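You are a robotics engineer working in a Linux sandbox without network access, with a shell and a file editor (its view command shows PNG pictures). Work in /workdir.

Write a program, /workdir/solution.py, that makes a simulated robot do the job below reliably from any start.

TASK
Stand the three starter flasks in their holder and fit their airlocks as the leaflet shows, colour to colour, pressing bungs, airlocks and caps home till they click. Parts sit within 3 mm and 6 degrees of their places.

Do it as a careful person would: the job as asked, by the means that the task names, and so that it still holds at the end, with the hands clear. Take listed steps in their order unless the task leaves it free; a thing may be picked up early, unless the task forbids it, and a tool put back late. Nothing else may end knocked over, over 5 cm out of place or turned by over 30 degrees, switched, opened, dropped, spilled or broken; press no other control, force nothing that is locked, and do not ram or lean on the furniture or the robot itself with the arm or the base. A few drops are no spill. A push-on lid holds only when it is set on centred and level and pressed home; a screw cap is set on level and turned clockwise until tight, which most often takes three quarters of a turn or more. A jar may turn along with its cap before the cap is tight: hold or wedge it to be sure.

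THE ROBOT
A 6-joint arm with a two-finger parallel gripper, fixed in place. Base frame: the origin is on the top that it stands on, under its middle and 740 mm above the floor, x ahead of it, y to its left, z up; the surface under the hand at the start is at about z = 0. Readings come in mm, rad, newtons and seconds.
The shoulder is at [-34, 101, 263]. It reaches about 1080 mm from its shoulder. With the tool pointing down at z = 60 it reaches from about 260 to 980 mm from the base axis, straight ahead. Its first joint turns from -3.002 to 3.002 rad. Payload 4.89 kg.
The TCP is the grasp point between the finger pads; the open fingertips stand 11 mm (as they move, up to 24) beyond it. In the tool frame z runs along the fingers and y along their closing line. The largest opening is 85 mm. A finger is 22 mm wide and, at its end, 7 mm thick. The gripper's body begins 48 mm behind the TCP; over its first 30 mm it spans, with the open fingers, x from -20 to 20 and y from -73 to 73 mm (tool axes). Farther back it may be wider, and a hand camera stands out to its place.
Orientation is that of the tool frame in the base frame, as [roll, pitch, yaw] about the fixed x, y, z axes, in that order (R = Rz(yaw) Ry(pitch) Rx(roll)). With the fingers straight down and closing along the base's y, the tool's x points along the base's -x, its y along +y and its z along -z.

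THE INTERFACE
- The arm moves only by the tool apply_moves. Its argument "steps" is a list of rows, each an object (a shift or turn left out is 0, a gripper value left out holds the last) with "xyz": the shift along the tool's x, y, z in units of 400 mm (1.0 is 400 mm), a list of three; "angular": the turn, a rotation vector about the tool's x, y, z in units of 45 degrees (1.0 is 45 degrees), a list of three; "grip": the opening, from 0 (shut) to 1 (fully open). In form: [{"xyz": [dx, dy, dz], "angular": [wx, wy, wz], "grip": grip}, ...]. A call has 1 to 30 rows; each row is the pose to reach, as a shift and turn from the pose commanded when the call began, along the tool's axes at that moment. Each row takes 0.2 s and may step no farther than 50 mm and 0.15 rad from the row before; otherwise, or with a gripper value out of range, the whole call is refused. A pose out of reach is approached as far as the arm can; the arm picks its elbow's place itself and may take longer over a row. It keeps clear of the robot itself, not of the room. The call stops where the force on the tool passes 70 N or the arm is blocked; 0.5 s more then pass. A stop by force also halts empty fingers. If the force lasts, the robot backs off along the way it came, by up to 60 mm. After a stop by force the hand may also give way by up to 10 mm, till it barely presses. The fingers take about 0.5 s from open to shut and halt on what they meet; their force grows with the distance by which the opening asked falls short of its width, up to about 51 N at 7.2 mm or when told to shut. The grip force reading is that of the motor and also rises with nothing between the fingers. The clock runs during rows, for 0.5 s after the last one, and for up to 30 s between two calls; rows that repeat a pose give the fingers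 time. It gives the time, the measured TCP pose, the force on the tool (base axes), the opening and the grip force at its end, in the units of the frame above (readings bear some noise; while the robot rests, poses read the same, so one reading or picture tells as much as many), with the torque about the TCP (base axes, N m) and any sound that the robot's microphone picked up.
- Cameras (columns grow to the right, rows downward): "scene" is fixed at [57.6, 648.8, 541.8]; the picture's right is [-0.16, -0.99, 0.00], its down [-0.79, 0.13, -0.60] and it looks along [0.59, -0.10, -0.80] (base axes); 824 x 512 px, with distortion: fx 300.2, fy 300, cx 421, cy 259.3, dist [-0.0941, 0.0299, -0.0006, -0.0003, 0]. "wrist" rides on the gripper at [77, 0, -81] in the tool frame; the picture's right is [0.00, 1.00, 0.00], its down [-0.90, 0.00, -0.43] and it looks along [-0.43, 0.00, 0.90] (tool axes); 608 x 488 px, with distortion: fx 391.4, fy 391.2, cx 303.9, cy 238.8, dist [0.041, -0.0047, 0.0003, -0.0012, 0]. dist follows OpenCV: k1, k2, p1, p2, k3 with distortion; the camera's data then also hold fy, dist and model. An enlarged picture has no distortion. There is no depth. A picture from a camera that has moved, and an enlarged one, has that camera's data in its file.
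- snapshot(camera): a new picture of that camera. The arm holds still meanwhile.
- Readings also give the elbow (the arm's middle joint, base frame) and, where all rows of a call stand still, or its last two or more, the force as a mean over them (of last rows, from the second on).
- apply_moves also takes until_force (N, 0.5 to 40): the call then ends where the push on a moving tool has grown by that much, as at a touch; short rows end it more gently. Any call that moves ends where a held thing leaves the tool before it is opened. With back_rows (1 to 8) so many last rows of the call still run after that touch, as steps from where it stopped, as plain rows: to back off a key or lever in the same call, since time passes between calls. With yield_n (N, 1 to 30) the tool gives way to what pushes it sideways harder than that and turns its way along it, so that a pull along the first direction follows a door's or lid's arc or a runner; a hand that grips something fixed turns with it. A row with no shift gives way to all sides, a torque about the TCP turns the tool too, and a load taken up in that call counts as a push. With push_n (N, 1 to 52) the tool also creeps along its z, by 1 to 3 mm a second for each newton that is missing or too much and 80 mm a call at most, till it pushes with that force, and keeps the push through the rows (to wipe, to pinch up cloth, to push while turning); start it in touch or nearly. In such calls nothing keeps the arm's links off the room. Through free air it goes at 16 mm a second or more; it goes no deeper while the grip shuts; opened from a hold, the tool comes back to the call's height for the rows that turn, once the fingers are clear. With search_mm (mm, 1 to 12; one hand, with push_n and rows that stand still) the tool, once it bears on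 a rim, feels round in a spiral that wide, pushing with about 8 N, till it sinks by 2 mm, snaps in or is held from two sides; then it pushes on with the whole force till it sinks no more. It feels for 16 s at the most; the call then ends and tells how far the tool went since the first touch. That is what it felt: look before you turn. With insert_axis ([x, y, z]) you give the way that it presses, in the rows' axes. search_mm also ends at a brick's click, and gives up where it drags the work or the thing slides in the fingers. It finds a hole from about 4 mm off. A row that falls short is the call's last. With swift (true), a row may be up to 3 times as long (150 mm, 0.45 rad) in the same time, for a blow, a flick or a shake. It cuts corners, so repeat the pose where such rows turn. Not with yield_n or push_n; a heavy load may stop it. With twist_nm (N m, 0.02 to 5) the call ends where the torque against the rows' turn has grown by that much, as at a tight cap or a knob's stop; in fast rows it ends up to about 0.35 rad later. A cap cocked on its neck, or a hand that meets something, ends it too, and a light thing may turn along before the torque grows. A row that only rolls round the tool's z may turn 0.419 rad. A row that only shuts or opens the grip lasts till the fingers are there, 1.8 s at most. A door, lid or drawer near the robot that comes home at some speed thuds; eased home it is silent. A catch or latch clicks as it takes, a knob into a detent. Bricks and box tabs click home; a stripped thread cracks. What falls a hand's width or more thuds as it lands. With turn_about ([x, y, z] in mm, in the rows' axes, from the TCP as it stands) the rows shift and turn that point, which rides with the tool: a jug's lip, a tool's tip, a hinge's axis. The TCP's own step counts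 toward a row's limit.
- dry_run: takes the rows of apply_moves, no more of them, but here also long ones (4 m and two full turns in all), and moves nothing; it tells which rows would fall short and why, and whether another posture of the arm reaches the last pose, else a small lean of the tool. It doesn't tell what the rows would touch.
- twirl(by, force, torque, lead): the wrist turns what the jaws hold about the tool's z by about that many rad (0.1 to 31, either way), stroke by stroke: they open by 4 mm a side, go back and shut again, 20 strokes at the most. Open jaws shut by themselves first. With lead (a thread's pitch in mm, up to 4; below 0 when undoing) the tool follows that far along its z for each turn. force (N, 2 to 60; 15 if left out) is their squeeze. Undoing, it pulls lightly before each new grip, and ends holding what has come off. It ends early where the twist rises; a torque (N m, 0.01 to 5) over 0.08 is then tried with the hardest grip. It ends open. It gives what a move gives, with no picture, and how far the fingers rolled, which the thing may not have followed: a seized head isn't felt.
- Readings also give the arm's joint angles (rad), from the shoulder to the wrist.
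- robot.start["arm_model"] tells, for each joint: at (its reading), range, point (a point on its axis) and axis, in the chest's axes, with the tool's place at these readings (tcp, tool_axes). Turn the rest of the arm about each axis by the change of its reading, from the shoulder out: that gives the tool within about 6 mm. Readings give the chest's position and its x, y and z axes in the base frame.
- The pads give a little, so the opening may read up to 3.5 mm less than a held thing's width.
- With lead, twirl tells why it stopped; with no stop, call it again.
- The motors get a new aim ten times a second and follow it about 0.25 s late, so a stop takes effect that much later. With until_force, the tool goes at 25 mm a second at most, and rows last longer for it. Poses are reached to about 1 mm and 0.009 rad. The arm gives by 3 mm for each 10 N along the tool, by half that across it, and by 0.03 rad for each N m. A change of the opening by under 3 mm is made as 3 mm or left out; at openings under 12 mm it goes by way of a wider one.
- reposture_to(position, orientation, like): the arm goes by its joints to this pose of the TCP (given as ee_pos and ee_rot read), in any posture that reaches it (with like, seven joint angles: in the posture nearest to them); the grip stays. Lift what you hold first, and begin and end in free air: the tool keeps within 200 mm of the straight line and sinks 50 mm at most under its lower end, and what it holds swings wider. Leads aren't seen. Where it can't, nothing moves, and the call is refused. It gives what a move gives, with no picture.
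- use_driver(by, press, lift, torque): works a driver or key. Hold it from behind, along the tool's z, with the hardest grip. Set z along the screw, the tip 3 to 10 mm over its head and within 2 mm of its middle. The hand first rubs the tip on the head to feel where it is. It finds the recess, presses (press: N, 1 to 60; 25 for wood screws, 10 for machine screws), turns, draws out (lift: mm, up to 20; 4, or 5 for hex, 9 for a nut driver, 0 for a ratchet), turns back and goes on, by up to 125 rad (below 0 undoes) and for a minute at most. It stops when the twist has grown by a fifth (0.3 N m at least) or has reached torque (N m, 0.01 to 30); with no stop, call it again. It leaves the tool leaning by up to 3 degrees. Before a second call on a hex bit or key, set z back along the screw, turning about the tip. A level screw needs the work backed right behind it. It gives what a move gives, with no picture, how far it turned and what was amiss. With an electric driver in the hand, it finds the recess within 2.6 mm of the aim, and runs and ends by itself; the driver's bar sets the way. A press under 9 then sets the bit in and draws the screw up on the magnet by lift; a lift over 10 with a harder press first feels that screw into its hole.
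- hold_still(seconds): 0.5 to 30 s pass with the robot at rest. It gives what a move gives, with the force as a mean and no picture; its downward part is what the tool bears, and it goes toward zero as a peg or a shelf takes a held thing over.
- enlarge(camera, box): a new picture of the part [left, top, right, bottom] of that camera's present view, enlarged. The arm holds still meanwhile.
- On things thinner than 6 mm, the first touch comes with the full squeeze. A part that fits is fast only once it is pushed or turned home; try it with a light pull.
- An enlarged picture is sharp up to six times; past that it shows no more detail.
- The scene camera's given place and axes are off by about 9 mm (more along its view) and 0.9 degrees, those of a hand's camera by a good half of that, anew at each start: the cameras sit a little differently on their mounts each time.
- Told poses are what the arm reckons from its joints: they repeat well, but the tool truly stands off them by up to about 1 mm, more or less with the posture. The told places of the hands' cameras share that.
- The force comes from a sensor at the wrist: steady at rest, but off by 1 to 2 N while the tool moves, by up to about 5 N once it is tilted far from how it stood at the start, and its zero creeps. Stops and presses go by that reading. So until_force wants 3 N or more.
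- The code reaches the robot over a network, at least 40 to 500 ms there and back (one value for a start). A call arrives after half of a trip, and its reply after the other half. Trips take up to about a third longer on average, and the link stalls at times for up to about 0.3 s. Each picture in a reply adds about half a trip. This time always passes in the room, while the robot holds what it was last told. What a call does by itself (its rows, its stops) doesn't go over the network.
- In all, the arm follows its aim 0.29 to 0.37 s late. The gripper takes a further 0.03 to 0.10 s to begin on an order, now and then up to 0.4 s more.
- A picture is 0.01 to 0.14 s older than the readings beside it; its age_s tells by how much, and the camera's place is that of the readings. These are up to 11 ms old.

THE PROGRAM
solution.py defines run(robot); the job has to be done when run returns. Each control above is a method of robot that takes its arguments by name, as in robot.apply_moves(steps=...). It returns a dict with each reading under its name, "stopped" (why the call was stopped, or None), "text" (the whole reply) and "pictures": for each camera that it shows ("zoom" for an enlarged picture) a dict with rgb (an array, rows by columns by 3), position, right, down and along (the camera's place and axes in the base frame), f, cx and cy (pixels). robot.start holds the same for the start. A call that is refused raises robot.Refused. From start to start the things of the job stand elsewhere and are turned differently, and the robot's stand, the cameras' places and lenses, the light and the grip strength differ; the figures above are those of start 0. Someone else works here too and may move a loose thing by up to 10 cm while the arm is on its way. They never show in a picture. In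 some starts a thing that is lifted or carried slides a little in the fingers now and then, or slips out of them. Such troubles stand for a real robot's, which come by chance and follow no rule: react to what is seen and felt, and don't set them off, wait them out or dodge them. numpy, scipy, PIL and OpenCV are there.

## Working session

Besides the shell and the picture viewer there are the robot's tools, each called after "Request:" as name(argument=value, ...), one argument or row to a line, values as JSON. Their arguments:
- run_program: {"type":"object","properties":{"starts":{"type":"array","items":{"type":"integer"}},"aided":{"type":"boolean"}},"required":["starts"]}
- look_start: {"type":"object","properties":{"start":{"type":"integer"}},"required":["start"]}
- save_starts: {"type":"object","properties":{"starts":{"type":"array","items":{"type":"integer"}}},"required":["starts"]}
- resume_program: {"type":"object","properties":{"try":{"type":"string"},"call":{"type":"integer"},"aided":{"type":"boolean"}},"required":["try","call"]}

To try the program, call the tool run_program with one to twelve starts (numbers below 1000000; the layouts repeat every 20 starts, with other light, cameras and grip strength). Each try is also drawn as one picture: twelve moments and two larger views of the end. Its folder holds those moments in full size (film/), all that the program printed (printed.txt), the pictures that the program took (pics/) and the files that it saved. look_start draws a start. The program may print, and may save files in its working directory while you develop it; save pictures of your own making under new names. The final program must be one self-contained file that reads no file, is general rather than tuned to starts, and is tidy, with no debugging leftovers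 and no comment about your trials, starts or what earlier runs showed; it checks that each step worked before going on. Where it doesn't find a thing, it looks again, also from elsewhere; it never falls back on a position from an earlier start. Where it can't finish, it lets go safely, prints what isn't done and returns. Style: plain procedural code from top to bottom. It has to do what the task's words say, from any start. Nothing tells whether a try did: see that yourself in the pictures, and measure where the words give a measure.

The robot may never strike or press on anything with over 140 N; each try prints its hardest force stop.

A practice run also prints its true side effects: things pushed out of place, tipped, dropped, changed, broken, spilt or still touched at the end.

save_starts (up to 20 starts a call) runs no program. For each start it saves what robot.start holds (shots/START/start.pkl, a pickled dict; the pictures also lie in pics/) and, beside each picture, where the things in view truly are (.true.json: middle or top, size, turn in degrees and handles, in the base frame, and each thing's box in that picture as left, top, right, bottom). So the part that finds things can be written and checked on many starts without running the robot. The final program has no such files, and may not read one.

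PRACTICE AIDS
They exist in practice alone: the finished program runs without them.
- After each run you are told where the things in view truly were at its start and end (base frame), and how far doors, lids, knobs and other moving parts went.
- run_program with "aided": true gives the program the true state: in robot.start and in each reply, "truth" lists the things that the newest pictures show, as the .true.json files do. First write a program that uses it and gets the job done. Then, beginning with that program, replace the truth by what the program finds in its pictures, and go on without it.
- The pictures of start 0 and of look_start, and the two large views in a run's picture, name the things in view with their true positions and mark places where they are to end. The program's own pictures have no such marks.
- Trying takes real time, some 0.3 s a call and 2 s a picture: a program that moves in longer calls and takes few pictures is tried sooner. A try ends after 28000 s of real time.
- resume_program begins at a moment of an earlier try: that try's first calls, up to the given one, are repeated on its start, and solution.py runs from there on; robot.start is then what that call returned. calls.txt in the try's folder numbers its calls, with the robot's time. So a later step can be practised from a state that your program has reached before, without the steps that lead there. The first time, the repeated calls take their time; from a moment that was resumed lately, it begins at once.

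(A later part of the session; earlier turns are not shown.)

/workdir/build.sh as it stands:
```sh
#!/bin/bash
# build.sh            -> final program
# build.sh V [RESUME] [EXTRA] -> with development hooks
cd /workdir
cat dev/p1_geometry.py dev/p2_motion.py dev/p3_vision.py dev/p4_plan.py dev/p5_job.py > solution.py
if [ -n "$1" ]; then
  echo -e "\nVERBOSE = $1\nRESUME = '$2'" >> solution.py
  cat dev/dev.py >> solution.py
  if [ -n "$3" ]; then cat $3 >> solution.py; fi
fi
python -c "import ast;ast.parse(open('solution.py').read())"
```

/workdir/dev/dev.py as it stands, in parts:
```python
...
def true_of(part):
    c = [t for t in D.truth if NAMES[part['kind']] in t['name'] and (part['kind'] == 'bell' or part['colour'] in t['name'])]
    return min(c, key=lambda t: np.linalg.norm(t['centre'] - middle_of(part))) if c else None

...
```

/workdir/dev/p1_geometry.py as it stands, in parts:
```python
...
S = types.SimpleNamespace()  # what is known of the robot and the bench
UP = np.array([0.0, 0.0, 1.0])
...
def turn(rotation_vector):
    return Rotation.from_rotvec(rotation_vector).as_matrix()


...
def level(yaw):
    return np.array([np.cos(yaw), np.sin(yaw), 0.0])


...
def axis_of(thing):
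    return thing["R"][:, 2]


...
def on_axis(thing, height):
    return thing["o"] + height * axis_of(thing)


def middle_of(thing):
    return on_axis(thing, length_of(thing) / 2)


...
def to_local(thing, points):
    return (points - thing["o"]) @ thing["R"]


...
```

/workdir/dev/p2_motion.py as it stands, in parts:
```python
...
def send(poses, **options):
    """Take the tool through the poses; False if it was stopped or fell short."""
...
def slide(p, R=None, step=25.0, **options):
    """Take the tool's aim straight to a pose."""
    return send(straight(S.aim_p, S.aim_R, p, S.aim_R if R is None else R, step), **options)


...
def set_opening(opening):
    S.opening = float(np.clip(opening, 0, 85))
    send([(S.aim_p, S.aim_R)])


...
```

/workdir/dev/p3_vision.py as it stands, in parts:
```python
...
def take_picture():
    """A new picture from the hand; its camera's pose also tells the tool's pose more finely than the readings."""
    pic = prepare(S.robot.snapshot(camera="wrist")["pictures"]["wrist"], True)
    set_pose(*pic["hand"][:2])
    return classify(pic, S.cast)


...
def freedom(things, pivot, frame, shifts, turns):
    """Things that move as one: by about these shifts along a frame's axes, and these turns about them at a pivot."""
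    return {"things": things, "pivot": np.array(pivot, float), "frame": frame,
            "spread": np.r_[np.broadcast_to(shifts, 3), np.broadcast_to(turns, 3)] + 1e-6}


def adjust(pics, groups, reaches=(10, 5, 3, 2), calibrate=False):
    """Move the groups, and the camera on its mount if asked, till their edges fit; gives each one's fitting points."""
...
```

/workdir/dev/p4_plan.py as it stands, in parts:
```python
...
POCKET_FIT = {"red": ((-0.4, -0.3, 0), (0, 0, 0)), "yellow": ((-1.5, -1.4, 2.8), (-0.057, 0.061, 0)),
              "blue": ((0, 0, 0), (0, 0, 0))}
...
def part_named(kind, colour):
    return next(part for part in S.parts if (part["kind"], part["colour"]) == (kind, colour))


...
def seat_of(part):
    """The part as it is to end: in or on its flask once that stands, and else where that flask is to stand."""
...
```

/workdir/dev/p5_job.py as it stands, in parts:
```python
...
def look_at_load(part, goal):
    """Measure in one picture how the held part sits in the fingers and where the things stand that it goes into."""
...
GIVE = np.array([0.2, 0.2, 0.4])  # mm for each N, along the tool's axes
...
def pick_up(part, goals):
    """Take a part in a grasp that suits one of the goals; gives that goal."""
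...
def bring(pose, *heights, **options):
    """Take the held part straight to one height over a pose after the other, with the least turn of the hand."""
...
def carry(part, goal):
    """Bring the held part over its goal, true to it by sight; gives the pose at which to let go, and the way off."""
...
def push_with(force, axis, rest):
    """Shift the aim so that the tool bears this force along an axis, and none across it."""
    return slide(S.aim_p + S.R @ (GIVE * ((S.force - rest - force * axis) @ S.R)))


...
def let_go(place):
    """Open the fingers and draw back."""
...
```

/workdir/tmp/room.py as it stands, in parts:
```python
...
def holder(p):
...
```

```bash
cd /workdir; for r in 014 015 016 017 018 019 021 023 024 025 026 027 028 029; do echo "=== $r"; cut -c1-230 runs/${r}_start8/printed.txt; done | head -230
```

```text
=== 014
90 [-1.000e-01 -2.000e-01  1.463e+02] [0.5, -0.5, -1.1] [0.12, 0.04, 0.02]
94 [ -0.4  -0.2 147.2] [0.5, -1.0, -2.2] [0.1, 0.03, 0.0]
98 [ 2.00e-01 -1.00e-01  1.46e+02] [1.0, -0.2, -2.0] [-0.03, -0.01, -0.01]
102 [  0.3   0.4 146.2] [0.7, -0.6, -1.8] [0.06, -0.02, 0.0]
106 [ -0.4   0.4 146.1] [0.6, 0.0, -1.3] [0.01, 0.03, 0.03]
110 [ -0.5   0.5 146.2] [0.4, 0.5, -1.4] [0.07, 0.02, 0.01]
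114 [  0.5  -0.3 146.1] [-0.1, 1.4, -1.4] [0.17, 0.07, 0.03]
118 [ -0.7   0.3 145.8] [-0.1, 0.7, -1.9] [0.27, 0.05, 0.05]
122 [ 0.00e+00 -1.00e-01  1.46e+02] [0.4, 1.0, -1.8] [0.19, 0.11, 0.03]
126 [ -0.4   0.4 146.2] [0.3, 0.8, -2.3] [0.17, 0.16, 0.01]
130 [  0.3  -0.3 146.4] [-0.4, -0.3, -1.7] [0.11, -0.02, 0.0]
134 [ 2.000e-01 -1.000e-01  1.459e+02] [0.8, -0.4, -1.7] [0.15, 0.11, 0.01]
138 [  0.6  -0.6 145.7] [1.6, -0.5, -1.8] [0.01, 0.09, -0.01]
   truth [('yellow taped flask', [243.0, 541.0, 90.0], 1, [19.0, 160.0])]
=== 015
touch [243.1, 539.5, 147.0] F [1.5, -1.5, -1.3] T [0.04, 0.03, -0.01] w 35.1  STOP
push 20 [244.3, 539.8, 146.2] F [0.9, -4.8, 17.8] T [-0.15, 0.13, 0.02] w 35.1  
push 35 [245.3, 540.8, 146.3] F [2.0, -6.4, 33.2] T [-0.1, 0.33, 0.14] w 35.1  
push 52 [242.8, 546.4, 133.7] F [-7.4, 8.5, 38.6] T [-0.05, -0.03, 0.18] w 34.8  
   truth [('yellow taped flask', [244.0, 544.0, 79.0], 4, [6.0, 152.0])]
other pocket [243.9, 426.6, 144.1] F [0.4, -0.3, -3.3] T [0.06, 0.07, 0.0] w 34.8  STOP
   truth [('yellow taped flask', [244.0, 424.0, 90.0], 4, [16.0, 163.0])]
other pocket [241.9, 647.3, 138.9] F [-0.1, 0.2, -2.1] T [0.16, 0.07, -0.01] w 34.8  STOP
   truth [('yellow taped flask', [242.0, 645.0, 84.0], 3, [12.0, 157.0])]
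   truth [('yellow taped flask', [241.0, 543.0, 78.0], 5, [4.0, 153.0])]
   truth [('yellow taped flask', [241.0, 543.0, 78.0], 5, [4.0, 153.0])]
red [379.5, 249.4, 135.5] F [-0.2, -0.8, 0.8] T [0.09, 0.1, 0.0] w 35.6  
red down [243.8, 432.5, 141.5] F [0.8, -0.2, -1.8] T [0.03, 0.11, 0.01] w 35.6  STOP
   truth [('red taped flask', [244.0, 433.0, 76.0], 0, [6.0, 146.0])]
=== 016
other pocket [243.0, 433.1, 140.4] F [0.6, -0.1, -1.6] T [-0.06, -0.02, 0.03] w 35.1  STOP
   truth [('yellow taped flask', [243.0, 433.0, 76.0], 0, [6.0, 146.0])]
other pocket [243.1, 647.1, 142.2] F [0.6, 0.1, -0.9] T [0.03, 0.06, 0.02] w 35.1  STOP
   truth [('yellow taped flask', [243.0, 648.0, 78.0], 0, [8.0, 149.0])]
red [379.9, 249.7, 133.9] F [-0.3, -0.1, 1.2] T [-0.01, 0.08, 0.01] w 35.6  
red down [243.5, 539.0, 145.8] F [0.4, -0.9, -1.8] T [0.18, 0.06, 0.0] w 35.6  STOP
   truth [('red taped flask', [244.0, 539.0, 82.0], 0, [12.0, 152.0])]
30 31 [27.5 15.2  6. ]
30 -31 [-26.8 -14.8   6. ]
45 31 [22.5 21.  11.9]
45 -31 [-22.  -21.7   6.1]
60 31 [15.2 26.6  5.9]
60 -31 [-15.4 -26.5   6. ]
120 31 [-14.7  26.3  17.7]
120 -31 [ 14.9 -25.7   6.1]
135 31 [-21.9  21.1  22. ]
135 -31 [ 21.4 -21.1  19.7]
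150 31 [-26.7  14.1  19.2]
150 -31 [ 26.6 -15.2   5.9]
=== 017
bell [156.7, 526.8, 47.5] F [0.3, -0.7, 1.4] T [0.07, 0.07, 0.0] w 22.1  
   truth [('white airlock bell', [459.0, 624.0, 21.0], 0, [0.0, 42.0]), ('white airlock bell', [254.0, 796.0, 21.0], 0, [0.0, 42.0]), ('white airlock bell', [156.0, 527.0, 73.0], 0, [52.0, 94.0])]
0 7 [44.4, 45.7, 44.7, 42.3, 42.9, 45.4, 44.4, 45.7, 42.0, 40.3, 40.9, 43.6, 44.3, 45.6, 43.0, 41.3, 42.3, 45.5, 44.5, 44.5, 41.3, 41.3, 43.3, 46.0]
0 19.5 [44.7, 45.8, 45.9, 43.5, 43.6, 45.5, 44.7, 45.5, 42.0, 39.9, 40.8, 43.8, 44.3, 45.6, 43.8, 42.8, 43.5, 46.0, 44.6, 44.3, 41.7, 41.4, 44.0, 44.9]
-1 7 [43.4, 44.2, 48.1, 49.8, 47.9, 44.3, 42.9, 44.3, 42.3, 42.1, 45.1, 47.2, 45.5, 46.6, 46.3, 44.0, 44.3, 47.0, 46.0, 46.9, 49.5, 49.4, 49.0, 45.2]
1 7 [44.6, 45.7, 44.1, 43.4, 44.9, 46.8, 45.7, 47.1, 44.9, 43.1, 44.1, 45.1, 43.7, 45.2, 42.5, 41.4, 43.0, 44.4, 43.4, 43.7, 42.0, 41.9, 45.1, 45.9]
=== 018
[np.float64(12.1), np.float64(12.7), np.float64(11.9), np.float64(11.8), np.float64(12.5), np.float64(12.1), np.float64(11.7), np.float64(12.8), np.float64(12.6), np.float64(11.6), np.float64(12.4), np.float64(12.4), np.float64(11
touch [243.9, 539.2, 145.2] F [2.7, -0.8, -1.0] T [-0.08, -0.11, -0.03] w 34.8  STOP
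twist 20 [243.4, 541.7, 143.5] F [0.5, 1.5, 15.6] T [-0.22, -0.07, -0.5] w 35.6  
twist 20 [244.6, 543.6, 141.6] F [1.1, 4.4, 15.4] T [0.03, -0.43, 0.67] w 35.9  
   truth [('yellow taped flask', [246.0, 543.0, 81.0], 4, [8.0, 154.0])]
twist 30 [244.4, 543.8, 136.2] F [-0.5, 6.2, 20.8] T [-0.06, -0.22, -0.75] w 35.6  
twist 30 [243.1, 544.2, 132.7] F [-4.6, 5.0, 25.0] T [-0.15, -0.91, 0.77] w 36.9  
   truth [('yellow taped flask', [247.0, 546.0, 80.0], 7, [4.0, 155.0])]
twist 38 [244.9, 543.0, 128.2] F [-0.1, -1.4, 33.6] T [-0.02, -0.25, -0.85] w 35.1  
twist 38 [243.7, 545.2, 126.6] F [-4.4, 5.9, 32.6] T [-0.15, -1.35, 1.36] w 36.4  
   truth [('yellow taped flask', [247.0, 546.0, 79.0], 6, [4.0, 155.0])]
=== 019
touch [244.1, 539.5, 146.3] F [1.1, -1.2, -0.9] T [0.16, 0.01, -0.01] w 35.1  STOP
   truth [('yellow taped flask', [244.0, 539.0, 82.0], 0, [12.0, 152.0])]
top [242.9, 539.6, 175.7] F [0.5, -0.2, 1.5] T [-0.01, 0.06, 0.0] w 26.8  STOP
press 3 [243.9, 539.7, 175.4] F [-1.2, 0.8, 7.9] T [-0.06, 0.02, -0.05] w 26.8  
press 6 [244.4, 540.3, 175.5] F [-1.0, 0.1, 14.3] T [-0.08, 0.03, -0.04] w 27.3  
press 9 [244.6, 540.5, 175.4] F [0.2, -1.4, 20.9] T [-0.15, 0.02, -0.01] w 27.3  
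press 12 [245.4, 541.1, 175.4] F [0.4, -1.8, 28.0] T [-0.2, 0.02, -0.04] w 27.6  
press 15 [246.3, 541.3, 175.3] F [0.5, -1.2, 31.4] T [-0.12, 0.16, -0.09] w 28.1  
press 18 [247.2, 541.8, 175.7] F [1.8, -3.5, 40.8] T [-0.16, 0.17, 0.01] w 26.0  
press 21 [247.0, 541.7, 175.6] F [1.6, -3.1, 47.1] T [-0.22, 0.24, 0.02] w 26.0  
press 24 [247.5, 542.4, 175.5] F [2.0, -3.8, 53.3] T [-0.24, 0.25, 0.0] w 26.5  
   truth [('yellow taped flask', [245.0, 540.0, 82.0], 1, [11.0, 153.0])]
=== 021
release 5 None
   truth [('yellow taped flask', [248.0, 537.0, 79.0], 6, [3.0, 155.0])]
   truth [('yellow taped flask', [248.0, 537.0, 79.0], 6, [3.0, 155.0])]
lift [246.5, 536.2, 169.7] F [0.1, 0.3, -3.1] T [-0.05, 0.01, -0.01] w 34.8  
release 10 None
   truth [('yellow taped flask', [372.0, 418.0, 70.0], 0, [0.0, 140.0])]
   truth [('yellow taped flask', [372.0, 418.0, 70.0], 0, [0.0, 140.0])]
lift [372.4, 417.0, 157.9] F [0.2, 0.1, -2.6] T [-0.01, 0.03, -0.02] w 35.1  
release 20 None
   truth [('yellow taped flask', [244.0, 545.0, 79.0], 6, [4.0, 154.0])]
   truth [('yellow taped flask', [244.0, 545.0, 79.0], 6, [4.0, 154.0])]
lift [243.6, 544.2, 168.8] F [0.2, -0.2, -2.6] T [0.03, 0.04, -0.02] w 34.8  
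release 35 None
   truth [('yellow taped flask', [226.0, 586.0, 49.0], 90, [-9.0, 106.0])]
   truth [('yellow taped flask', [226.0, 586.0, 49.0], 90, [-9.0, 106.0])]
lift [224.0, 585.5, 137.8] F [0.4, -0.2, 0.2] T [0.03, 0.08, -0.01] w 0.0  
=== 023
300 [298.8 539.8 156.2] [0.4, -0.4, -0.9] [0.07, 0.05, 0.01]
338 [338.6 540.4 156.1] [0.2, 0.0, -1.4] [0.0, 0.02, 0.01]
342 [341.7 540.4 155.9] [0.4, -0.1, -2.3] [0.05, 0.06, -0.01]
345 [344.9 539.7 156. ] [0.6, -0.7, -1.7] [0.12, 0.11, 0.0]
347 [346.7 539.9 155.9] [0.4, -0.2, -2.3] [0.05, 0.05, 0.0]
349 [348.8 539.7 152.8] [1.6, -0.4, -2.3] [0.07, -0.01, -0.01]
351 [352.1 540.4 150.9] [1.6, 0.3, -2.1] [-0.05, -0.03, -0.01]
352 [351.5 539.9 151.1] [2.4, -0.4, -1.9] [0.05, 0.0, -0.01]
353 [353.1 539.6 149.3] [1.3, -0.3, -1.8] [0.05, -0.06, -0.02]
354 [354.6 540.6 146.1] [3.2, 0.2, -3.4] [-0.03, -0.17, -0.02]
355 [354.7 539.4 147.7] [0.9, -0.4, -2.4] [0.05, 0.07, -0.01]
356 [355.3 540.4 135.9] [0.8, -0.4, -2.0] [0.03, 0.1, 0.0]
357 [356.3 540.1 135.6] [0.6, -0.2, -2.0] [0.03, 0.11, 0.0]
   truth [('yellow taped flask', [356.0, 541.0, 98.0], 0, [27.0, 168.0])]
[366.9 503.7 134. ]
edge 312.9 [323.9 419.6  37.9]
=== 024
43 20.5 20.4 [7.6, -8.7] play 16.3
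43 18 18.6 [4.2, -6.8] play 11.0
43 16 16.1 [3.2, -5.0] play 8.2
43 14 13.8 [1.8, -2.8] play 4.6
43 13 12.3 [0.7, -1.1] play 1.8
133 20.5 19.8 [7.7, -9.2] play 16.9
133 18 17.6 [6.3, -6.6] play 12.9
133 16 15.6 [5.0, -5.8] play 10.8
133 14 13.6 [2.9, -3.3] play 6.2
133 13 12.3 [1.7, -3.1] play 4.8
90 20.5 20.1 [10.4, -9.4] play 19.8
90 18 17.8 [6.5, -7.0] play 13.5
90 16 14.7 [5.4, -5.3] play 10.7
90 14 13.6 [2.9, -3.0] play 5.9
90 13 12.9 [1.7, -1.4] play 3.1
   truth [('yellow taped flask', [243.0, 539.0, 85.0], 0, [15.0, 156.0])]
=== 025
touch [244.1, 539.5, 146.3] F [1.1, -1.2, -0.9] T [0.16, 0.01, -0.01] w 35.1  STOP
   truth [('yellow taped flask', [244.0, 539.0, 82.0], 0, [12.0, 152.0])]
top [243.1, 539.6, 175.7] F [0.5, -0.7, 1.1] T [0.08, 0.09, 0.0] w 26.8  STOP
press 28 [245.1, 540.4, 153.0] F [0.9, -1.1, 12.4] T [0.22, 0.02, 0.04] w 30.7  
held [243.9, 540.4, 151.8] F [-0.3, 1.1, 9.6] T [0.04, -0.07, -0.01] w 31.7  
   truth [('yellow taped flask', [242.0, 544.0, 79.0], 5, [4.0, 153.0])]
top [244.1, 539.5, 172.6] F [-0.3, -1.0, 1.6] T [0.17, -0.06, 0.01] w 26.0  STOP
press 36 [246.2, 541.3, 173.0] F [-0.6, 0.4, 3.8] T [0.04, 0.09, -0.03] w 23.7  STOP
   truth [('yellow taped flask', [242.0, 544.0, 79.0], 5, [4.0, 153.0])]
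top [243.9, 539.2, 172.4] F [0.3, -0.2, 1.0] T [0.05, 0.01, 0.0] w 26.8  STOP
press 44 [247.4, 541.5, 172.8] F [-0.5, -0.4, 5.1] T [-0.01, 0.18, 0.0] w 26.8  STOP
   truth [('yellow taped flask', [243.0, 545.0, 79.0], 5, [5.0, 152.0])]
=== 026
   truth [('yellow taped flask', [245.0, 541.0, 82.0], 1, [11.0, 153.0]), ('yellow bung', [246.0, 542.0, 148.0], 1, [132.0, 165.0]), ('yellow banded airlock', [161.0, 779.0, 17.0], 90, [0.0, 34.0]), ('yellow dust cap', [413.0, 823
 [165.9, 798.3, 21.0] F [3.6, -1.8, 39.2] T [0.2, -0.31, 0.03] w 55.9  
air grasp [167.5, 798.7, 25.6] F [0.4, -3.5, 5.8] T [-0.04, 0.06, -0.04] w 0.0  STOP
   truth [('yellow banded airlock', [174.0, 876.0, 17.0], 90, [-3.0, 38.0])]
 [250.2, 531.1, 240.5] F [0.8, 0.3, -0.2] T [0.01, 0.07, 0.16] w 0.0  
   truth [('yellow taped flask', [245.0, 541.0, 82.0], 1, [11.0, 153.0]), ('yellow bung', [246.0, 542.0, 148.0], 1, [132.0, 165.0]), ('yellow banded airlock', [174.0, 876.0, 17.0], 90, [-3.0, 38.0]), ('yellow dust cap', [413.0, 82
air touch [250.9, 531.1, 185.4] F [0.4, 1.1, 0.5] T [-0.1, 0.01, 0.16] w 0.0  
   truth [('yellow banded airlock', [174.0, 876.0, 17.0], 90, [-3.0, 38.0])]
push 10 [249.9, 530.7, 180.4] F [0.4, 1.6, 13.4] T [0.2, 0.18, 0.16] w 0.0  
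push 20 [250.3, 530.9, 180.3] F [1.4, 1.3, 19.9] T [0.3, 0.24, 0.15] w 0.0  
push 30 [249.9, 530.4, 180.0] F [1.3, 2.0, 31.4] T [0.6, 0.36, 0.15] w 0.0  
push 45 [249.7, 530.0, 179.4] F [0.6, 3.3, 44.8] T [0.92, 0.39, 0.09] w 0.0  
   truth [('yellow taped flask', [245.0, 541.0, 82.0], 1, [11.0, 153.0]), ('yellow bung', [245.0, 542.0, 148.0], 1, [132.0, 165.0]), ('yellow banded airlock', [174.0, 876.0, 17.0], 90, [-3.0, 38.0]), ('yellow dust cap', [413.0, 82
 [250.0, 530.1, 179.4] F [0.4, 1.1, 0.0] T [-0.03, 0.04, 0.13] w 60.3  
   truth [('yellow taped flask', [242.0, 544.0, 79.0], 5, [4.0, 153.0]), ('yellow bung', [238.0, 548.0, 144.0], 5, [127.0, 162.0]), ('yellow banded airlock', [174.0, 876.0, 17.0], 90, [-3.0, 38.0]), ('yellow dust cap', [413.0, 823
=== 027
time: 46.0
ee_pos: [242.8, 535.9, 176.7]
ee_rot: [-3.136, 0.414, -2.004]
wrist_force: [0.2, -0.3, 0.4]
mean force: [0.1, -0.33, 0.46]
torque: [0.01, 0.02, 0.03]
grip_width: 56.7
grip_force: 0.1
joint angles: [0.976, 0.288, 0.0, 2.203, 2.901, 1.511, -0.148]
elbow: [122.0, 104.1, 670.0]
joints allow a turn about the tool's z of: [3.142, -2.793]
chest position: [0.0, 0.0, 263.1]
chest axes: [[1.0, 0.0, 0.0], [0.0, 1.0, 0.0], [0.0, 0.0, 1.0]]
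[65.05035368 23.72078273]
time: 47.7
ee_pos: [244.5, 541.6, 260.1]
ee_rot: [3.138, -0.03, -2.007]
wrist_force: [0.8, -0.6, 0.2]
torque: [0.1, 0.12, -0.03]
grip_width: 56.7
grip_force: 0.1
joint angles: [1.007, 0.26, 0.0, 1.754, 1.986, 1.571, -0.129]
elbow: [113.1, 96.0, 673.9]
joints allow a turn about the tool's z of: [3.142, -2.793]
chest position: [0.0, 0.0, 263.1]
chest axes: [[1.0, 0.0, 0.0], [0.0, 1.0, 0.0], [0.0, 0.0, 1.0]]
 [245.4, 541.9, 279.7] F [0.3, 0.1, -0.5] T [0.0, 0.04, -0.03] w 56.7  
=== 028
[161. 779.  17.] 71.0
[167. 840.  17.] 73.0
[174. 876.  17.] 76.0
[174. 876.  17.] 76.0
 [180.1, 881.0, 198.8] F [0.4, -0.7, 0.7] T [0.11, 0.07, 0.0] w 51.5  
air grasp [180.1, 881.1, 198.9] F [0.5, -0.2, 1.1] T [0.04, 0.07, 0.0] w 0.0  
   truth [('yellow banded airlock', [174.0, 876.0, 17.0], 90, [-3.0, 38.0])]
 [249.5, 532.0, 242.6] F [1.2, -0.1, 1.1] T [-0.14, 0.02, 0.21] w 0.0  
   truth [('yellow taped flask', [245.0, 541.0, 82.0], 1, [11.0, 153.0]), ('yellow bung', [246.0, 542.0, 148.0], 1, [132.0, 165.0]), ('yellow banded airlock', [174.0, 876.0, 17.0], 90, [-3.0, 38.0]), ('yellow dust cap', [413.0, 82
air touch [249.7, 531.9, 187.7] F [1.0, 0.2, 0.5] T [-0.06, 0.04, 0.17] w 0.0  
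   truth [('yellow banded airlock', [174.0, 876.0, 17.0], 90, [-3.0, 38.0])]
  press 3 [250.6, 531.8, 184.4] F [0.3, 0.4, 0.6] T [-0.09, 0.01, 0.1] w 0.0  
  press 6 [250.4, 531.7, 181.1] F [0.6, 0.8, 0.2] T [-0.05, 0.04, 0.16] w 0.0  
  press 9 [250.2, 531.4, 180.5] F [0.4, 1.3, 6.9] T [0.07, 0.11, 0.14] w 0.0  
  press 12 [250.0, 531.2, 180.3] F [-0.3, 2.4, 16.2] T [0.19, 0.16, 0.08] w 0.0  
  press 15 [249.9, 530.9, 180.0] F [-0.3, 3.3, 26.4] T [0.4, 0.24, 0.11] w 0.0  
  press 18 [249.9, 530.8, 179.9] F [0.5, 2.0, 34.4] T [0.56, 0.3, 0.05] w 0.0  
  press 21 [249.6, 530.5, 179.6] F [0.8, 2.7, 44.5] T [0.78, 0.38, 0.1] w 0.0  
  press 24 [249.4, 530.3, 179.4] F [-1.1, 5.0, 54.5] T [1.04, 0.5, 0.1] w 0.0  
  press 27 [249.5, 530.3, 179.1] F [-0.2, 4.5, 63.7] T [1.24, 0.53, 0.14] w 0.0  
  relieved [249.5, 530.8, 180.6] F [0.1, 2.1, 5.4] T [0.09, 0.12, 0.24] w 0.0  
   truth [('yellow taped flask', [245.0, 540.0, 82.0], 1, [11.0, 153.0]), ('yellow bung', [245.0, 541.0, 148.0], 1, [132.0, 164.0]), ('yellow banded airlock', [174.0, 876.0, 17.0], 90, [-3.0, 38.0]), ('yellow dust cap', [413.0, 82
 [249.5, 530.8, 180.7] F [1.4, 0.7, 0.2] T [-0.03, 0.08, 0.25] w 50.4  
   truth [('yellow taped flask', [245.0, 540.0, 82.0], 0, [12.0, 153.0]), ('yellow bung', [245.0, 541.0, 148.0], 0, [132.0, 164.0]), ('yellow banded airlock', [174.0, 876.0, 17.0], 90, [-3.0, 38.0]), ('yellow dust cap', [413.0, 82
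=== 029
[161. 779.  17.] 71.0
[172. 867.  17.] 76.0
[174. 876.  17.] 76.0
[174. 876.  17.] 76.0
 [178.4, 894.9, 28.2] F [0.3, -0.7, 0.7] T [0.1, 0.04, 0.01] w 51.5  
air grasp [178.5, 894.9, 27.5] F [0.2, -0.7, 0.6] T [0.08, 0.04, 0.01] w 33.3  
   truth [('yellow banded airlock', [174.0, 875.0, 107.0], 90, [86.0, 128.0])]
 [250.5, 531.4, 290.9] F [0.7, 1.1, 0.4] T [-0.08, 0.01, 0.17] w 33.3  STOP
   truth [('yellow taped flask', [245.0, 541.0, 82.0], 1, [11.0, 153.0]), ('yellow bung', [246.0, 542.0, 148.0], 1, [132.0, 165.0]), ('yellow banded airlock', [247.0, 542.0, 271.0], 0, [224.0, 318.0]), ('yellow dust cap', [413.0, 
air touch [250.5, 531.0, 287.6] F [0.9, 1.3, 0.7] T [-0.1, 0.01, 0.21] w 33.3  STOP
   truth [('yellow banded airlock', [247.0, 541.0, 268.0], 1, [220.0, 315.0])]
  press 3 [250.5, 530.8, 286.4] F [0.9, 1.3, 0.7] T [-0.1, 0.0, 0.21] w 33.3  
  press 6 [246.7, 532.2, 297.2] F [0.8, 0.8, 0.3] T [-0.04, 0.01, 0.17] w 33.3  STOP
  relieved [246.8, 532.2, 297.1] F [0.6, 0.8, 0.6] T [-0.09, -0.02, 0.13] w 33.3  
```

```bash
cd /workdir; grep '^== ' runs/039_start21/full.txt | head -5;  grep '^== ' runs/039_start25/full.txt | head -4; grep '^== ' runs/039_start26/full.txt | head -6; cat > dev/x_exp.py <<'E'

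def show(tag, part):
    take_picture()
    t = true_of(part)
    print(tag, 'F', S.force @ S.holder['R'], 'T', np.round(np.array(S.reply['torque']) @ S.holder['R'], 2).tolist(), 'base', to_local(S.holder, part['o']), 'true', to_local(S.holder, np.array(t['centre'])), t['tilt'], t['foot_top_z'], S.reply['stopped'] or '')

def about(point, vector):
    T = turn(vector)
    return point + T @ (S.aim_p - point), T @ S.aim_R

def experiment():
    part = part_named('flask', 'yellow')
    POCKET_FIT['yellow'] = ((-0.5, -0.5, 0), (0, 0, 0))
    pick_up(part, [seat_of(part)])
    seat, place = carry(part, seat_of(part))
    bring(seat, 21)
    rest = S.force
    bring(seat, 20, -6, until_force=5)
    show('touch', part)
    for force in (15, 30, 45, 58):
        for _ in range(2):
            push_with(force, UP, rest)
        poses = []
        for a in (0.1, 0.2, 0.1, 0, -0.1, -0.2, -0.1, 0) * 2:
            poses.append(about(part['o'], a * UP))
        send(poses)
        show(f'twist {force}', part)
    push_with(50, UP, rest)
    narrow = S.holder['R'] @ level(0.75)
    for amount in (0.02, 0.04, 0.06):
        home = S.aim_p, S.aim_R
        for sign in (1, -1):
            p, R = about(part['o'] + 10 * UP, sign * amount * np.cross(UP, narrow))
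            slide(p, R)
            send([about(part['o'], a * UP) for a in (0.1, 0.2, 0.1, 0, -0.1, -0.2, -0.1, 0)])
            show(f'rock {sign * amount}', part)
            slide(*home)
    push_with(1, UP, rest)
    show('eased', part)
    let_go(place)
    show('free', part)
E
```

```text
== fit red flask red call 19 t 29.6 cpu 31
== fit yellow flask yellow call 35 t 75.7 cpu 33
== fit blue flask blue call 52 t 107.7 cpu 35
== fit red bung red call 68 t 132.1 cpu 36
== fit yellow bung yellow call 86 t 157.0 cpu 37
== fit blue flask blue call 19 t 27.3 cpu 27
== fit yellow flask yellow call 35 t 69.2 cpu 29
== fit red flask red call 51 t 94.8 cpu 30
== fit blue bung blue call 67 t 116.8 cpu 31
== aside red airlock red call 19 t 25.6 cpu 34
== fit blue flask blue call 33 t 77.4 cpu 37
== fit blue flask blue call 47 t 99.4 cpu 39
== aside blue flask blue call 55 t 108.7 cpu 40
== fit blue flask blue call 62 t 118.2 cpu 42
== fit yellow flask yellow call 78 t 139.3 cpu 44
```

```bash
cd /workdir; ./build.sh 0 /workdir/runs/039_start21/log/c0035.pkl dev/x_exp.py
```

```text
(no output)
```

Request:
resume_program(
  try="039_start21",
  call=35,
  aided=true,
)

```text
start 21: the program ran to its end; ended at 148 s after 57 calls; force stops 2, the hardest at 70 N; side effects: none; picture: runs/040_start21/film.png
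truly, at the start (base frame, mm): red taped flask middle [1093.0, -148.0, 70.0], turned -129.0 degrees; white airlock bell middle [798.0, -151.0, 21.0], turned -102.0 degrees; yellow taped flask middle [945.0, -374.0, 70.0], turned -95.0 degrees; white airlock bell middle [573.0, -144.0, 21.0], turned -166.0 degrees; blue taped flask middle [771.0, -21.0, 70.0], turned 78.0 degrees; white airlock bell middle [709.0, -391.0, 21.0], turned 94.0 degrees; red bung middle [398.0, -164.0, 16.0], turned -30.0 degrees; red banded airlock middle [497.0, -213.0, 17.0], turned 162.0 degrees; red dust cap middle [397.0, -265.0, 6.0], turned 17.0 degrees; yellow bung middle [648.0, -366.0, 16.0], turned -7.0 degrees; yellow banded airlock middle [805.0, -349.0, 22.0], turned -48.0 degrees; yellow dust cap middle [654.0, -120.0, 6.0], turned 107.0 degrees; blue bung middle [547.0, -526.0, 16.0], turned -122.0 degrees; blue banded airlock middle [521.0, -318.0, 17.0], turned 95.0 degrees; blue dust cap middle [407.0, -347.0, 6.0], turned 23.0 degrees
truly, at the end (base frame, mm): red taped flask middle [869.0, -257.0, 76.0], turned -91.0 degrees; white airlock bell middle [798.0, -151.0, 21.0], turned -102.0 degrees; yellow taped flask middle [756.0, -259.0, 78.0], turned -8.0 degrees; white airlock bell middle [573.0, -144.0, 21.0], turned -166.0 degrees; blue taped flask middle [771.0, -21.0, 70.0], turned 78.0 degrees; white airlock bell middle [709.0, -391.0, 21.0], turned 94.0 degrees; red bung middle [398.0, -164.0, 16.0], turned -30.0 degrees; red banded airlock middle [497.0, -213.0, 17.0], turned 162.0 degrees; red dust cap middle [397.0, -265.0, 6.0], turned 17.0 degrees; yellow bung middle [648.0, -366.0, 16.0], turned -7.0 degrees; yellow banded airlock middle [805.0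, -349.0, 22.0], turned -48.0 degrees; yellow dust cap middle [654.0, -120.0, 6.0], turned 107.0 degrees; blue bung middle [547.0, -526.0, 16.0], turned -122.0 degrees; blue banded airlock middle [521.0, -318.0, 17.0], turned 95.0 degrees; blue dust cap middle [407.0, -347.0, 6.0], turned 23.0 degrees; airlock leaflet middle [846.0, -572.0, 133.0], turned 171.0 degrees
touch F [-0.8 -0.5 -2.8] T [-0.1, 0.22, -0.0] base [ 0.1 -1.3 11.4] true [-0.1 -1.2 82. ] 1 [12.0, 153.0] stopped in row 3: the force on the tool changed by as much as was asked; the commanded pose now lies on the row's line, as far along as the tool got
twist 15 F [2.4 2.3 3.8] T [-0.01, -0.13, -0.46] base [ 1.3 -0.8  6.6] true [ 0.9  0.8 80. ] 3 [7.0, 153.0] 
twist 30 F [0.4 0.7 0.6] T [0.16, -0.08, -0.04] base [1.8 0.1 0.5] true [ 1.9  1.8 79. ] 5 [4.0, 153.0] stopped in row 11: the force on the tool passed its limit at 70 N (the readings are from after the stop); the commanded pose is now the measured one
twist 45 F [-1.7 -1.3 14.2] T [0.12, -0.16, -0.59] base [  1.2  -1.5 -10.6] true [ 1.9  1.8 79. ] 5 [4.0, 153.0] 
twist 58 F [ 8.9  1.8 42. ] T [0.15, -0.42, -0.91] base [  3.3   0.5 -16.3] true [ 2.9  1.8 78. ] 4 [4.0, 153.0] 
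rock 0.02 F [ 4.8  7.4 39.7] T [0.2, -0.1, -0.98] base [  2.    2.2 -18.8] true [ 2.9  0.8 78. ] 4 [4.0, 153.0] 
rock -0.02 F [ 6.   6.  37.5] T [0.13, -0.41, -0.92] base [  4.9   2.2 -21. ] true [ 2.9  0.8 78. ] 4 [4.0, 153.0] 
rock 0.04 F [-1.6 -0.6  1. ] T [-0.02, -0.06, 0.05] base [  1.1  -2.7 -21. ] true [ 2.9  1.8 79. ] 5 [4.0, 154.0] stopped in row 3: the force on the tool passed its limit at 70 N (the readings are from after the stop); the commanded pose is now the measured one
rock -0.04 F [ 6.3  1.9 34.1] T [0.23, -0.15, -0.95] base [  4.    0.6 -23.2] true [ 2.9  0.8 78. ] 4 [4.0, 153.0] 
rock 0.06 F [-7.  -1.2 33.2] T [-0.22, 0.21, -0.83] base [ -3.7  -5.  -22.2] true [ 2.9  0.8 79. ] 5 [4.0, 153.0] 
rock -0.06 F [ 7.6 10.  31.4] T [0.29, -0.03, -0.82] base [  5.6   3.9 -23.6] true [ 2.9  1.8 78. ] 5 [4.0, 153.0] 
eased F [-6.4  1.7  5.7] T [0.19, 0.35, -0.2] base [  1.5  -3.2 -23.6] true [ 3.9  0.8 79. ] 5 [4.0, 153.0] 
free F [-0.8 -0.3 -1.1] T [0.0, -0.07, 0.0] base [  1.5  -3.2 -23.6] true [ 3.9  0.8 78. ] 4 [4.0, 153.0]
```

```bash
cd /workdir; head -1 runs/018_start8/printed.txt | sed 's/np.float64//g; s/[()]//g'; cat > dev/x_exp.py <<'E'

def show(tag, part):
    take_picture()
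    t = true_of(part)
    print(tag, 'F', S.force @ S.holder['R'], 'base', to_local(S.holder, part['o']), 'true', to_local(S.holder, np.array(t['centre'])), t['tilt'], t['foot_top_z'], t['yaw'])

def about(point, vector):
    T = turn(vector)
    return point + T @ (S.aim_p - point), T @ S.aim_R

def experiment():
    np.set_printoptions(precision=2)
    part = part_named('flask', 'yellow')
    pick_up(part, [seat_of(part)])
    seat, place = carry(part, seat_of(part))
    bring(seat, 21)
    rest = S.force
    bring(seat, 20, -6, until_force=5)
    show('touch', part)
    push_with(8, UP, rest)
    for k in range(30):
        T = turn(0.04 * axis_of(part))
        shift = S.R @ (GIVE * ((S.force - rest - 8 * UP) @ S.R)) * 0.6
        slide(part['o'] + T @ (S.aim_p - part['o']) + shift, T @ S.aim_R)
        print(k, 'neck', to_local(S.holder, on_axis(part, 125)), 'F', (S.force - rest) @ S.holder['R'], 'T', np.round(np.array(S.reply['torque']) @ S.holder['R'], 2))
        if k % 5 == 4: show('  ', part)
    push_with(1, UP, rest)
    let_go(place)
    show('free', part)
E
./build.sh 0 /workdir/runs/039_start21/log/c0035.pkl dev/x_exp.py
```

```text
[12.1, 12.7, 11.9, 11.8, 12.5, 12.1, 11.7, 12.8, 12.6, 11.6, 12.4, 12.4, 11.8, 11.9, 11.5, 11.8, 11.6, 11.6, 11.6, 11.4, 11.4, 11.5, 11.1, 11.2, 11.1, 11.3, 11.3, 10.9]
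```

Request:
resume_program(
  try="039_start21",
  call=35,
  aided=true,
)

```text
start 21: the program ran to its end; ended at 135 s after 53 calls; force stops 0; side effects: none; picture: runs/041_start21/film.png
truly, at the start (base frame, mm): red taped flask middle [1093.0, -148.0, 70.0], turned -129.0 degrees; white airlock bell middle [798.0, -151.0, 21.0], turned -102.0 degrees; yellow taped flask middle [945.0, -374.0, 70.0], turned -95.0 degrees; white airlock bell middle [573.0, -144.0, 21.0], turned -166.0 degrees; blue taped flask middle [771.0, -21.0, 70.0], turned 78.0 degrees; white airlock bell middle [709.0, -391.0, 21.0], turned 94.0 degrees; red bung middle [398.0, -164.0, 16.0], turned -30.0 degrees; red banded airlock middle [497.0, -213.0, 17.0], turned 162.0 degrees; red dust cap middle [397.0, -265.0, 6.0], turned 17.0 degrees; yellow bung middle [648.0, -366.0, 16.0], turned -7.0 degrees; yellow banded airlock middle [805.0, -349.0, 22.0], turned -48.0 degrees; yellow dust cap middle [654.0, -120.0, 6.0], turned 107.0 degrees; blue bung middle [547.0, -526.0, 16.0], turned -122.0 degrees; blue banded airlock middle [521.0, -318.0, 17.0], turned 95.0 degrees; blue dust cap middle [407.0, -347.0, 6.0], turned 23.0 degrees
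truly, at the end (base frame, mm): red taped flask middle [869.0, -257.0, 76.0], turned -91.0 degrees; white airlock bell middle [798.0, -151.0, 21.0], turned -102.0 degrees; yellow taped flask middle [758.0, -259.0, 79.0], turned 67.0 degrees; white airlock bell middle [573.0, -144.0, 21.0], turned -166.0 degrees; blue taped flask middle [771.0, -21.0, 70.0], turned 78.0 degrees; white airlock bell middle [709.0, -391.0, 21.0], turned 94.0 degrees; red bung middle [398.0, -164.0, 16.0], turned -30.0 degrees; red banded airlock middle [497.0, -213.0, 17.0], turned 162.0 degrees; red dust cap middle [397.0, -265.0, 6.0], turned 17.0 degrees; yellow bung middle [648.0, -366.0, 16.0], turned -7.0 degrees; yellow banded airlock middle [805.0, -349.0, 22.0], turned -48.0 degrees; yellow dust cap middle [654.0, -120.0, 6.0], turned 107.0 degrees; blue bung middle [547.0, -526.0, 16.0], turned -122.0 degrees; blue banded airlock middle [521.0, -318.0, 17.0], turned 95.0 degrees; blue dust cap middle [407.0, -347.0, 6.0], turned 23.0 degrees; airlock leaflet middle [846.0, -572.0, 133.0], turned 171.0 degrees
-0.3  6.7] T [-0.25 -0.16 -0.16]
4 neck [  5.63   4.62 133.46] F [2.1 0.4 8.8] T [-0.46  0.11 -0.36]
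   F [1.1 0.8 5.9] base [-2.94 -2.8   8.89] true [ 2.94  0.77 79.  ] 5 [4.0, 153.0] 65.0
5 neck [  6.03   4.48 133.45] F [-2.  -0.5  6.6] T [-0.01 -0.1  -0.64]
6 neck [  5.66   4.69 133.35] F [0.9 0.1 9.4] T [-0.15 -0.2  -0.59]
7 neck [  5.93   4.6  133.24] F [-0.4 -2.1  8.2] T [-0.02 -0.16 -0.51]
8 neck [  5.56   4.81 133.24] F [ 0.2 -1.   7.3] T [-0.03 -0.16 -0.44]
9 neck [  6.01   4.6  133.23] F [-1.1 -1.4  8. ] T [-0.03  0.02 -0.37]
   F [-2.1 -1.   5.1] base [-3.01 -2.93  8.75] true [ 2.94  0.77 79.  ] 5 [4.0, 153.0] 66.0
10 neck [  5.74   4.74 133.13] F [ 0.  -0.9  8.1] T [-0.06 -0.08 -0.26]
11 neck [  4.96   4.89 133.32] F [-0.3 -0.   6.9] T [-0.06  0.23 -0.25]
12 neck [  5.18   4.89 133.31] F [-2.4 -1.   8.8] T [-0.13 -0.16 -0.59]
13 neck [  5.46   4.87 133.11] F [0.5 1.4 6.9] T [-0.09 -0.15 -0.97]
14 neck [  5.89   4.74 133.01] F [ 2.  -0.4  9.6] T [ 0.1  -0.11 -0.97]
   F [1.  0.  6.7] base [-2.36 -2.48  8.46] true [ 2.94  0.77 79.  ] 5 [4.0, 153.0] 66.0
15 neck [  5.83   4.88 132.91] F [ 2.9 -2.2  8.1] T [ 0.04 -0.03 -0.78]
16 neck [  6.43   5.   133.  ] F [-1.6 -0.   7. ] T [ 0.03 -0.14 -0.78]
17 neck [  6.63   4.87 132.9 ] F [ 1.5 -0.3  8. ] T [-0.02 -0.04 -0.75]
18 neck [  6.83   5.02 132.8 ] F [ 1.8 -0.1  7.9] T [-0.06 -0.1  -0.68]
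19 neck [  7.37   5.2  132.59] F [0.3 1.4 8. ] T [-0.08 -0.11 -0.61]
   F [-0.7  1.8  5.1] base [-1.32 -2.88  8.22] true [ 2.94  0.77 79.  ] 5 [5.0, 153.0] 66.0
20 neck [  7.49   5.4  132.6 ] F [ 1.8 -0.2  7.4] T [-0.14 -0.06 -0.55]
21 neck [  7.72   5.51 132.49] F [0.8 2.7 7.8] T [-0.22 -0.18 -0.47]
22 neck [  8.     5.62 132.49] F [0.1 1.7 7.9] T [-0.04 -0.04 -0.4 ]
23 neck [  7.86   5.72 132.48] F [2.3 2.7 7.8] T [-0.27 -0.14 -0.24]
24 neck [  8.37   6.14 132.48] F [1.3 1.7 7.9] T [-0.16 -0.12 -0.19]
   F [0.3 2.1 5. ] base [-0.28 -2.32  8.07] true [ 2.94  0.77 79.  ] 5 [5.0, 153.0] 66.0
25 neck [  8.76   6.44 132.38] F [ 2.4 -0.1  7.1] T [ 0.12 -0.09 -0.45]
26 neck [  9.06   6.68 132.38] F [1.4 3.  7.3] T [-0.27 -0.12 -0.83]
27 neck [  9.08   6.98 132.28] F [ 4.1  0.6 10.2] T [-0.42 -0.11 -0.96]
28 neck [  9.54   7.49 131.98] F [0.3 2.3 7.3] T [-0.26 -0.17 -0.82]
29 neck [  9.93   7.97 131.98] F [1.9 4.2 7.7] T [-0.31 -0.26 -0.84]
   F [0.9 4.6 4.8] base [ 1.88 -0.79  7.77] true [ 1.94  0.77 79.  ] 5 [5.0, 153.0] 67.0
free F [-0.9 -0.1 -0.1] base [ 1.65 -0.3   7.53] true [ 1.94  0.77 79.  ] 5 [5.0, 153.0] 67.0
```

```bash
cd /workdir; cat > dev/x_exp.py <<'E'

def experiment():
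    np.set_printoptions(precision=2)
    part = part_named('flask', 'yellow')
    pick_up(part, [seat_of(part)])
    seat, place = carry(part, seat_of(part))
    bring(seat, 21)
    rest = S.force
    narrow = S.holder['R'] @ level(0.72)
    home = S.aim_p, S.aim_R
    for k in range(14):
        bring(seat, 20, -6, until_force=5)
        out = [to_local(S.holder, on_axis(part, 125))]
        push_with(15, UP, rest); push_with(25, UP, rest)
        out.append(to_local(S.holder, on_axis(part, 125)))
        slide(S.aim_p - 3.5 * narrow)
        out.append(to_local(S.holder, on_axis(part, 125)))
        F = (S.force - rest) @ S.holder['R']
        push_with(3, UP, rest); push_with(1, UP, rest)
        out.append(to_local(S.holder, on_axis(part, 125)))
        set_opening(45)
        pics = [take_picture()]
        S.held, grasp = None, S.grasp
        adjust(pics, [freedom([part], part['o'], np.eye(3), (1.5, 1.5, 0.5), (0.03, 0.03, 0))], (6, 3, 2, 2))
        t = true_of(part)
        print(k, t['yaw'], *[o[:] for o in out], 'F', F.round(), 'mid', to_local(S.holder, middle_of(part)), 'true', to_local(S.holder, np.array(t['centre'])).round(), t['tilt'])
        set_opening(0)
        S.held = part
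        S.grasp.update(o=(part["o"] - S.p) @ S.R, R=S.R.T @ part["R"])
        slide(S.aim_p + 21 * axis_of(seat))
        T = turn(np.radians(3.5) * axis_of(part))
        slide(part['o'] + T @ (S.aim_p - part['o']), T @ S.aim_R)
        look_at_load(part, seat)
        bring(seat, 21)
E
./build.sh 0 /workdir/runs/039_start21/log/c0035.pkl dev/x_exp.py
```

```text
(no output)
```

Request:
resume_program(
  try="039_start21",
  call=35,
  aided=true,
)

```text
start 21: the program ran to its end; ended at 272 s after 192 calls; force stops 0; side effects: st flask yellow is still touched; picture: runs/042_start21/film.png
truly, at the start (base frame, mm): red taped flask middle [1093.0, -148.0, 70.0], turned -129.0 degrees; white airlock bell middle [798.0, -151.0, 21.0], turned -102.0 degrees; yellow taped flask middle [945.0, -374.0, 70.0], turned -95.0 degrees; white airlock bell middle [573.0, -144.0, 21.0], turned -166.0 degrees; blue taped flask middle [771.0, -21.0, 70.0], turned 78.0 degrees; white airlock bell middle [709.0, -391.0, 21.0], turned 94.0 degrees; red bung middle [398.0, -164.0, 16.0], turned -30.0 degrees; red banded airlock middle [497.0, -213.0, 17.0], turned 162.0 degrees; red dust cap middle [397.0, -265.0, 6.0], turned 17.0 degrees; yellow bung middle [648.0, -366.0, 16.0], turned -7.0 degrees; yellow banded airlock middle [805.0, -349.0, 22.0], turned -48.0 degrees; yellow dust cap middle [654.0, -120.0, 6.0], turned 107.0 degrees; blue bung middle [547.0, -526.0, 16.0], turned -122.0 degrees; blue banded airlock middle [521.0, -318.0, 17.0], turned 95.0 degrees; blue dust cap middle [407.0, -347.0, 6.0], turned 23.0 degrees
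truly, at the end (base frame, mm): red taped flask middle [869.0, -257.0, 76.0], turned -91.0 degrees; white airlock bell middle [798.0, -151.0, 21.0], turned -102.0 degrees; yellow taped flask middle [756.0, -262.0, 98.0], turned 106.0 degrees; white airlock bell middle [573.0, -144.0, 21.0], turned -166.0 degrees; blue taped flask middle [771.0, -21.0, 70.0], turned 78.0 degrees; white airlock bell middle [709.0, -391.0, 21.0], turned 94.0 degrees; red bung middle [398.0, -164.0, 16.0], turned -30.0 degrees; red banded airlock middle [497.0, -213.0, 17.0], turned 162.0 degrees; red dust cap middle [397.0, -265.0, 6.0], turned 17.0 degrees; yellow bung middle [648.0, -366.0, 16.0], turned -7.0 degrees; yellow banded airlock middle [805.0, -349.0, 22.0], turned -48.0 degrees; yellow dust cap middle [654.0, -120.0, 6.0], turned 107.0 degrees; blue bung middle [547.0, -526.0, 16.0], turned -122.0 degrees; blue banded airlock middle [521.0, -318.0, 17.0], turned 95.0 degrees; blue dust cap middle [407.0, -347.0, 6.0], turned 23.0 degrees; airlock leaflet middle [846.0, -572.0, 133.0], turned 171.0 degrees
0 55.0 [  6.19   6.03 137.02] [  6.22   5.11 133.31] [  5.94   4.99 133.21] [  6.4    4.16 133.39] F [ 8.  2. 22.] mid [ 2.54  1.05 78.66] true [ 3.  1. 79.] 5
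1 59.0 [  5.73   5.98 139.43] [  6.11   4.73 132.82] [  5.24   5.24 132.63] [  5.57   4.59 132.81] F [ 4.  2. 19.] mid [ 2.57  1.21 77.93] true [ 3.  1. 78.] 4
2 61.0 [  5.71   5.63 137.76] [  5.87   4.99 132.76] [  5.48   5.35 132.76] [  6.37   3.99 132.66] F [ 7.  4. 21.] mid [ 2.61  0.99 78.17] true [ 3.  1. 79.] 5
3 65.0 [  6.12   5.21 135.84] [  6.1    4.11 132.53] [  5.42   4.8  132.33] [  5.88   4.06 132.33] F [ 7.  5. 22.] mid [ 2.59  0.57 77.63] true [ 3.  1. 79.] 5
4 69.0 [  5.84   5.21 135.  ] [  6.45   5.11 133.31] [  5.08   3.7  133.39] [  5.69   3.93 133.2 ] F [ 6.  1. 21.] mid [ 1.86  0.26 77.9 ] true [ 3. -0. 80.] 5
5 72.0 [  6.19   4.4  134.47] [  6.63   4.99 133.57] [  5.34   3.61 133.86] [  5.6    3.52 133.76] F [ 9. -1. 24.] mid [ 2.18  0.06 77.59] true [ 3. -0. 79.] 5
6 76.0 [  6.79   5.02 133.3 ] [  5.77   4.76 133.1 ] [  5.68   4.68 133.1 ] [  6.44   4.23 133.01] F [11.  3. 24.] mid [ 2.76  0.75 78.18] true [ 3.  1. 79.] 5
7 80.0 [  6.2    5.41 137.14] [  5.66   5.17 132.83] [  5.27   5.45 132.83] [  5.85   4.88 132.84] F [ 6.  2. 22.] mid [ 2.62  0.82 78.36] true [ 3.  1. 79.] 5
8 84.0 [  6.61   5.36 133.12] [  5.27   5.68 132.72] [  5.11   5.72 132.72] [  5.49   5.17 133.02] F [ 8.  3. 23.] mid [ 2.24  0.91 77.18] true [ 3.  1. 79.] 5
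9 87.0 [  6.62   6.01 140.98] [  6.42   5.23 133.38] [  5.53   4.66 133.48] [  5.61   4.58 133.48] F [ 4.  2. 14.] mid [ 2.52  0.86 78.47] true [ 3.  1. 79.] 5
10 91.0 [  6.05   6.36 140.68] [  7.45   5.53 133.88] [  5.99   4.11 134.07] [  6.42   3.6  133.88] F [ 8. -3. 18.] mid [ 2.91  0.44 79.41] true [ 3.  1. 79.] 5
11 95.0 [  6.9    5.03 135.69] [  6.78   5.59 134.49] [  4.94   3.31 134.39] [  5.59   3.1  134.19] F [ 7. -1. 22.] mid [ 2.47 -0.06 79.54] true [ 3. -0. 79.] 5
12 98.0 [  6.6    5.68 134.08] [  6.1    5.5  134.18] [  5.31   5.39 134.08] [  5.79   4.91 134.18] F [10.  2. 23.] mid [ 2.91  0.91 79.18] true [ 3.  1. 79.] 5
13 103.0 [  5.83   5.67 140.48] [  6.83   5.19 134.28] [  5.55   5.19 133.99] [  6.32   4.13 134.08] F [ 7.  1. 20.] mid [ 2.89  1.29 79.11] true [ 3.  1. 78.] 5
```

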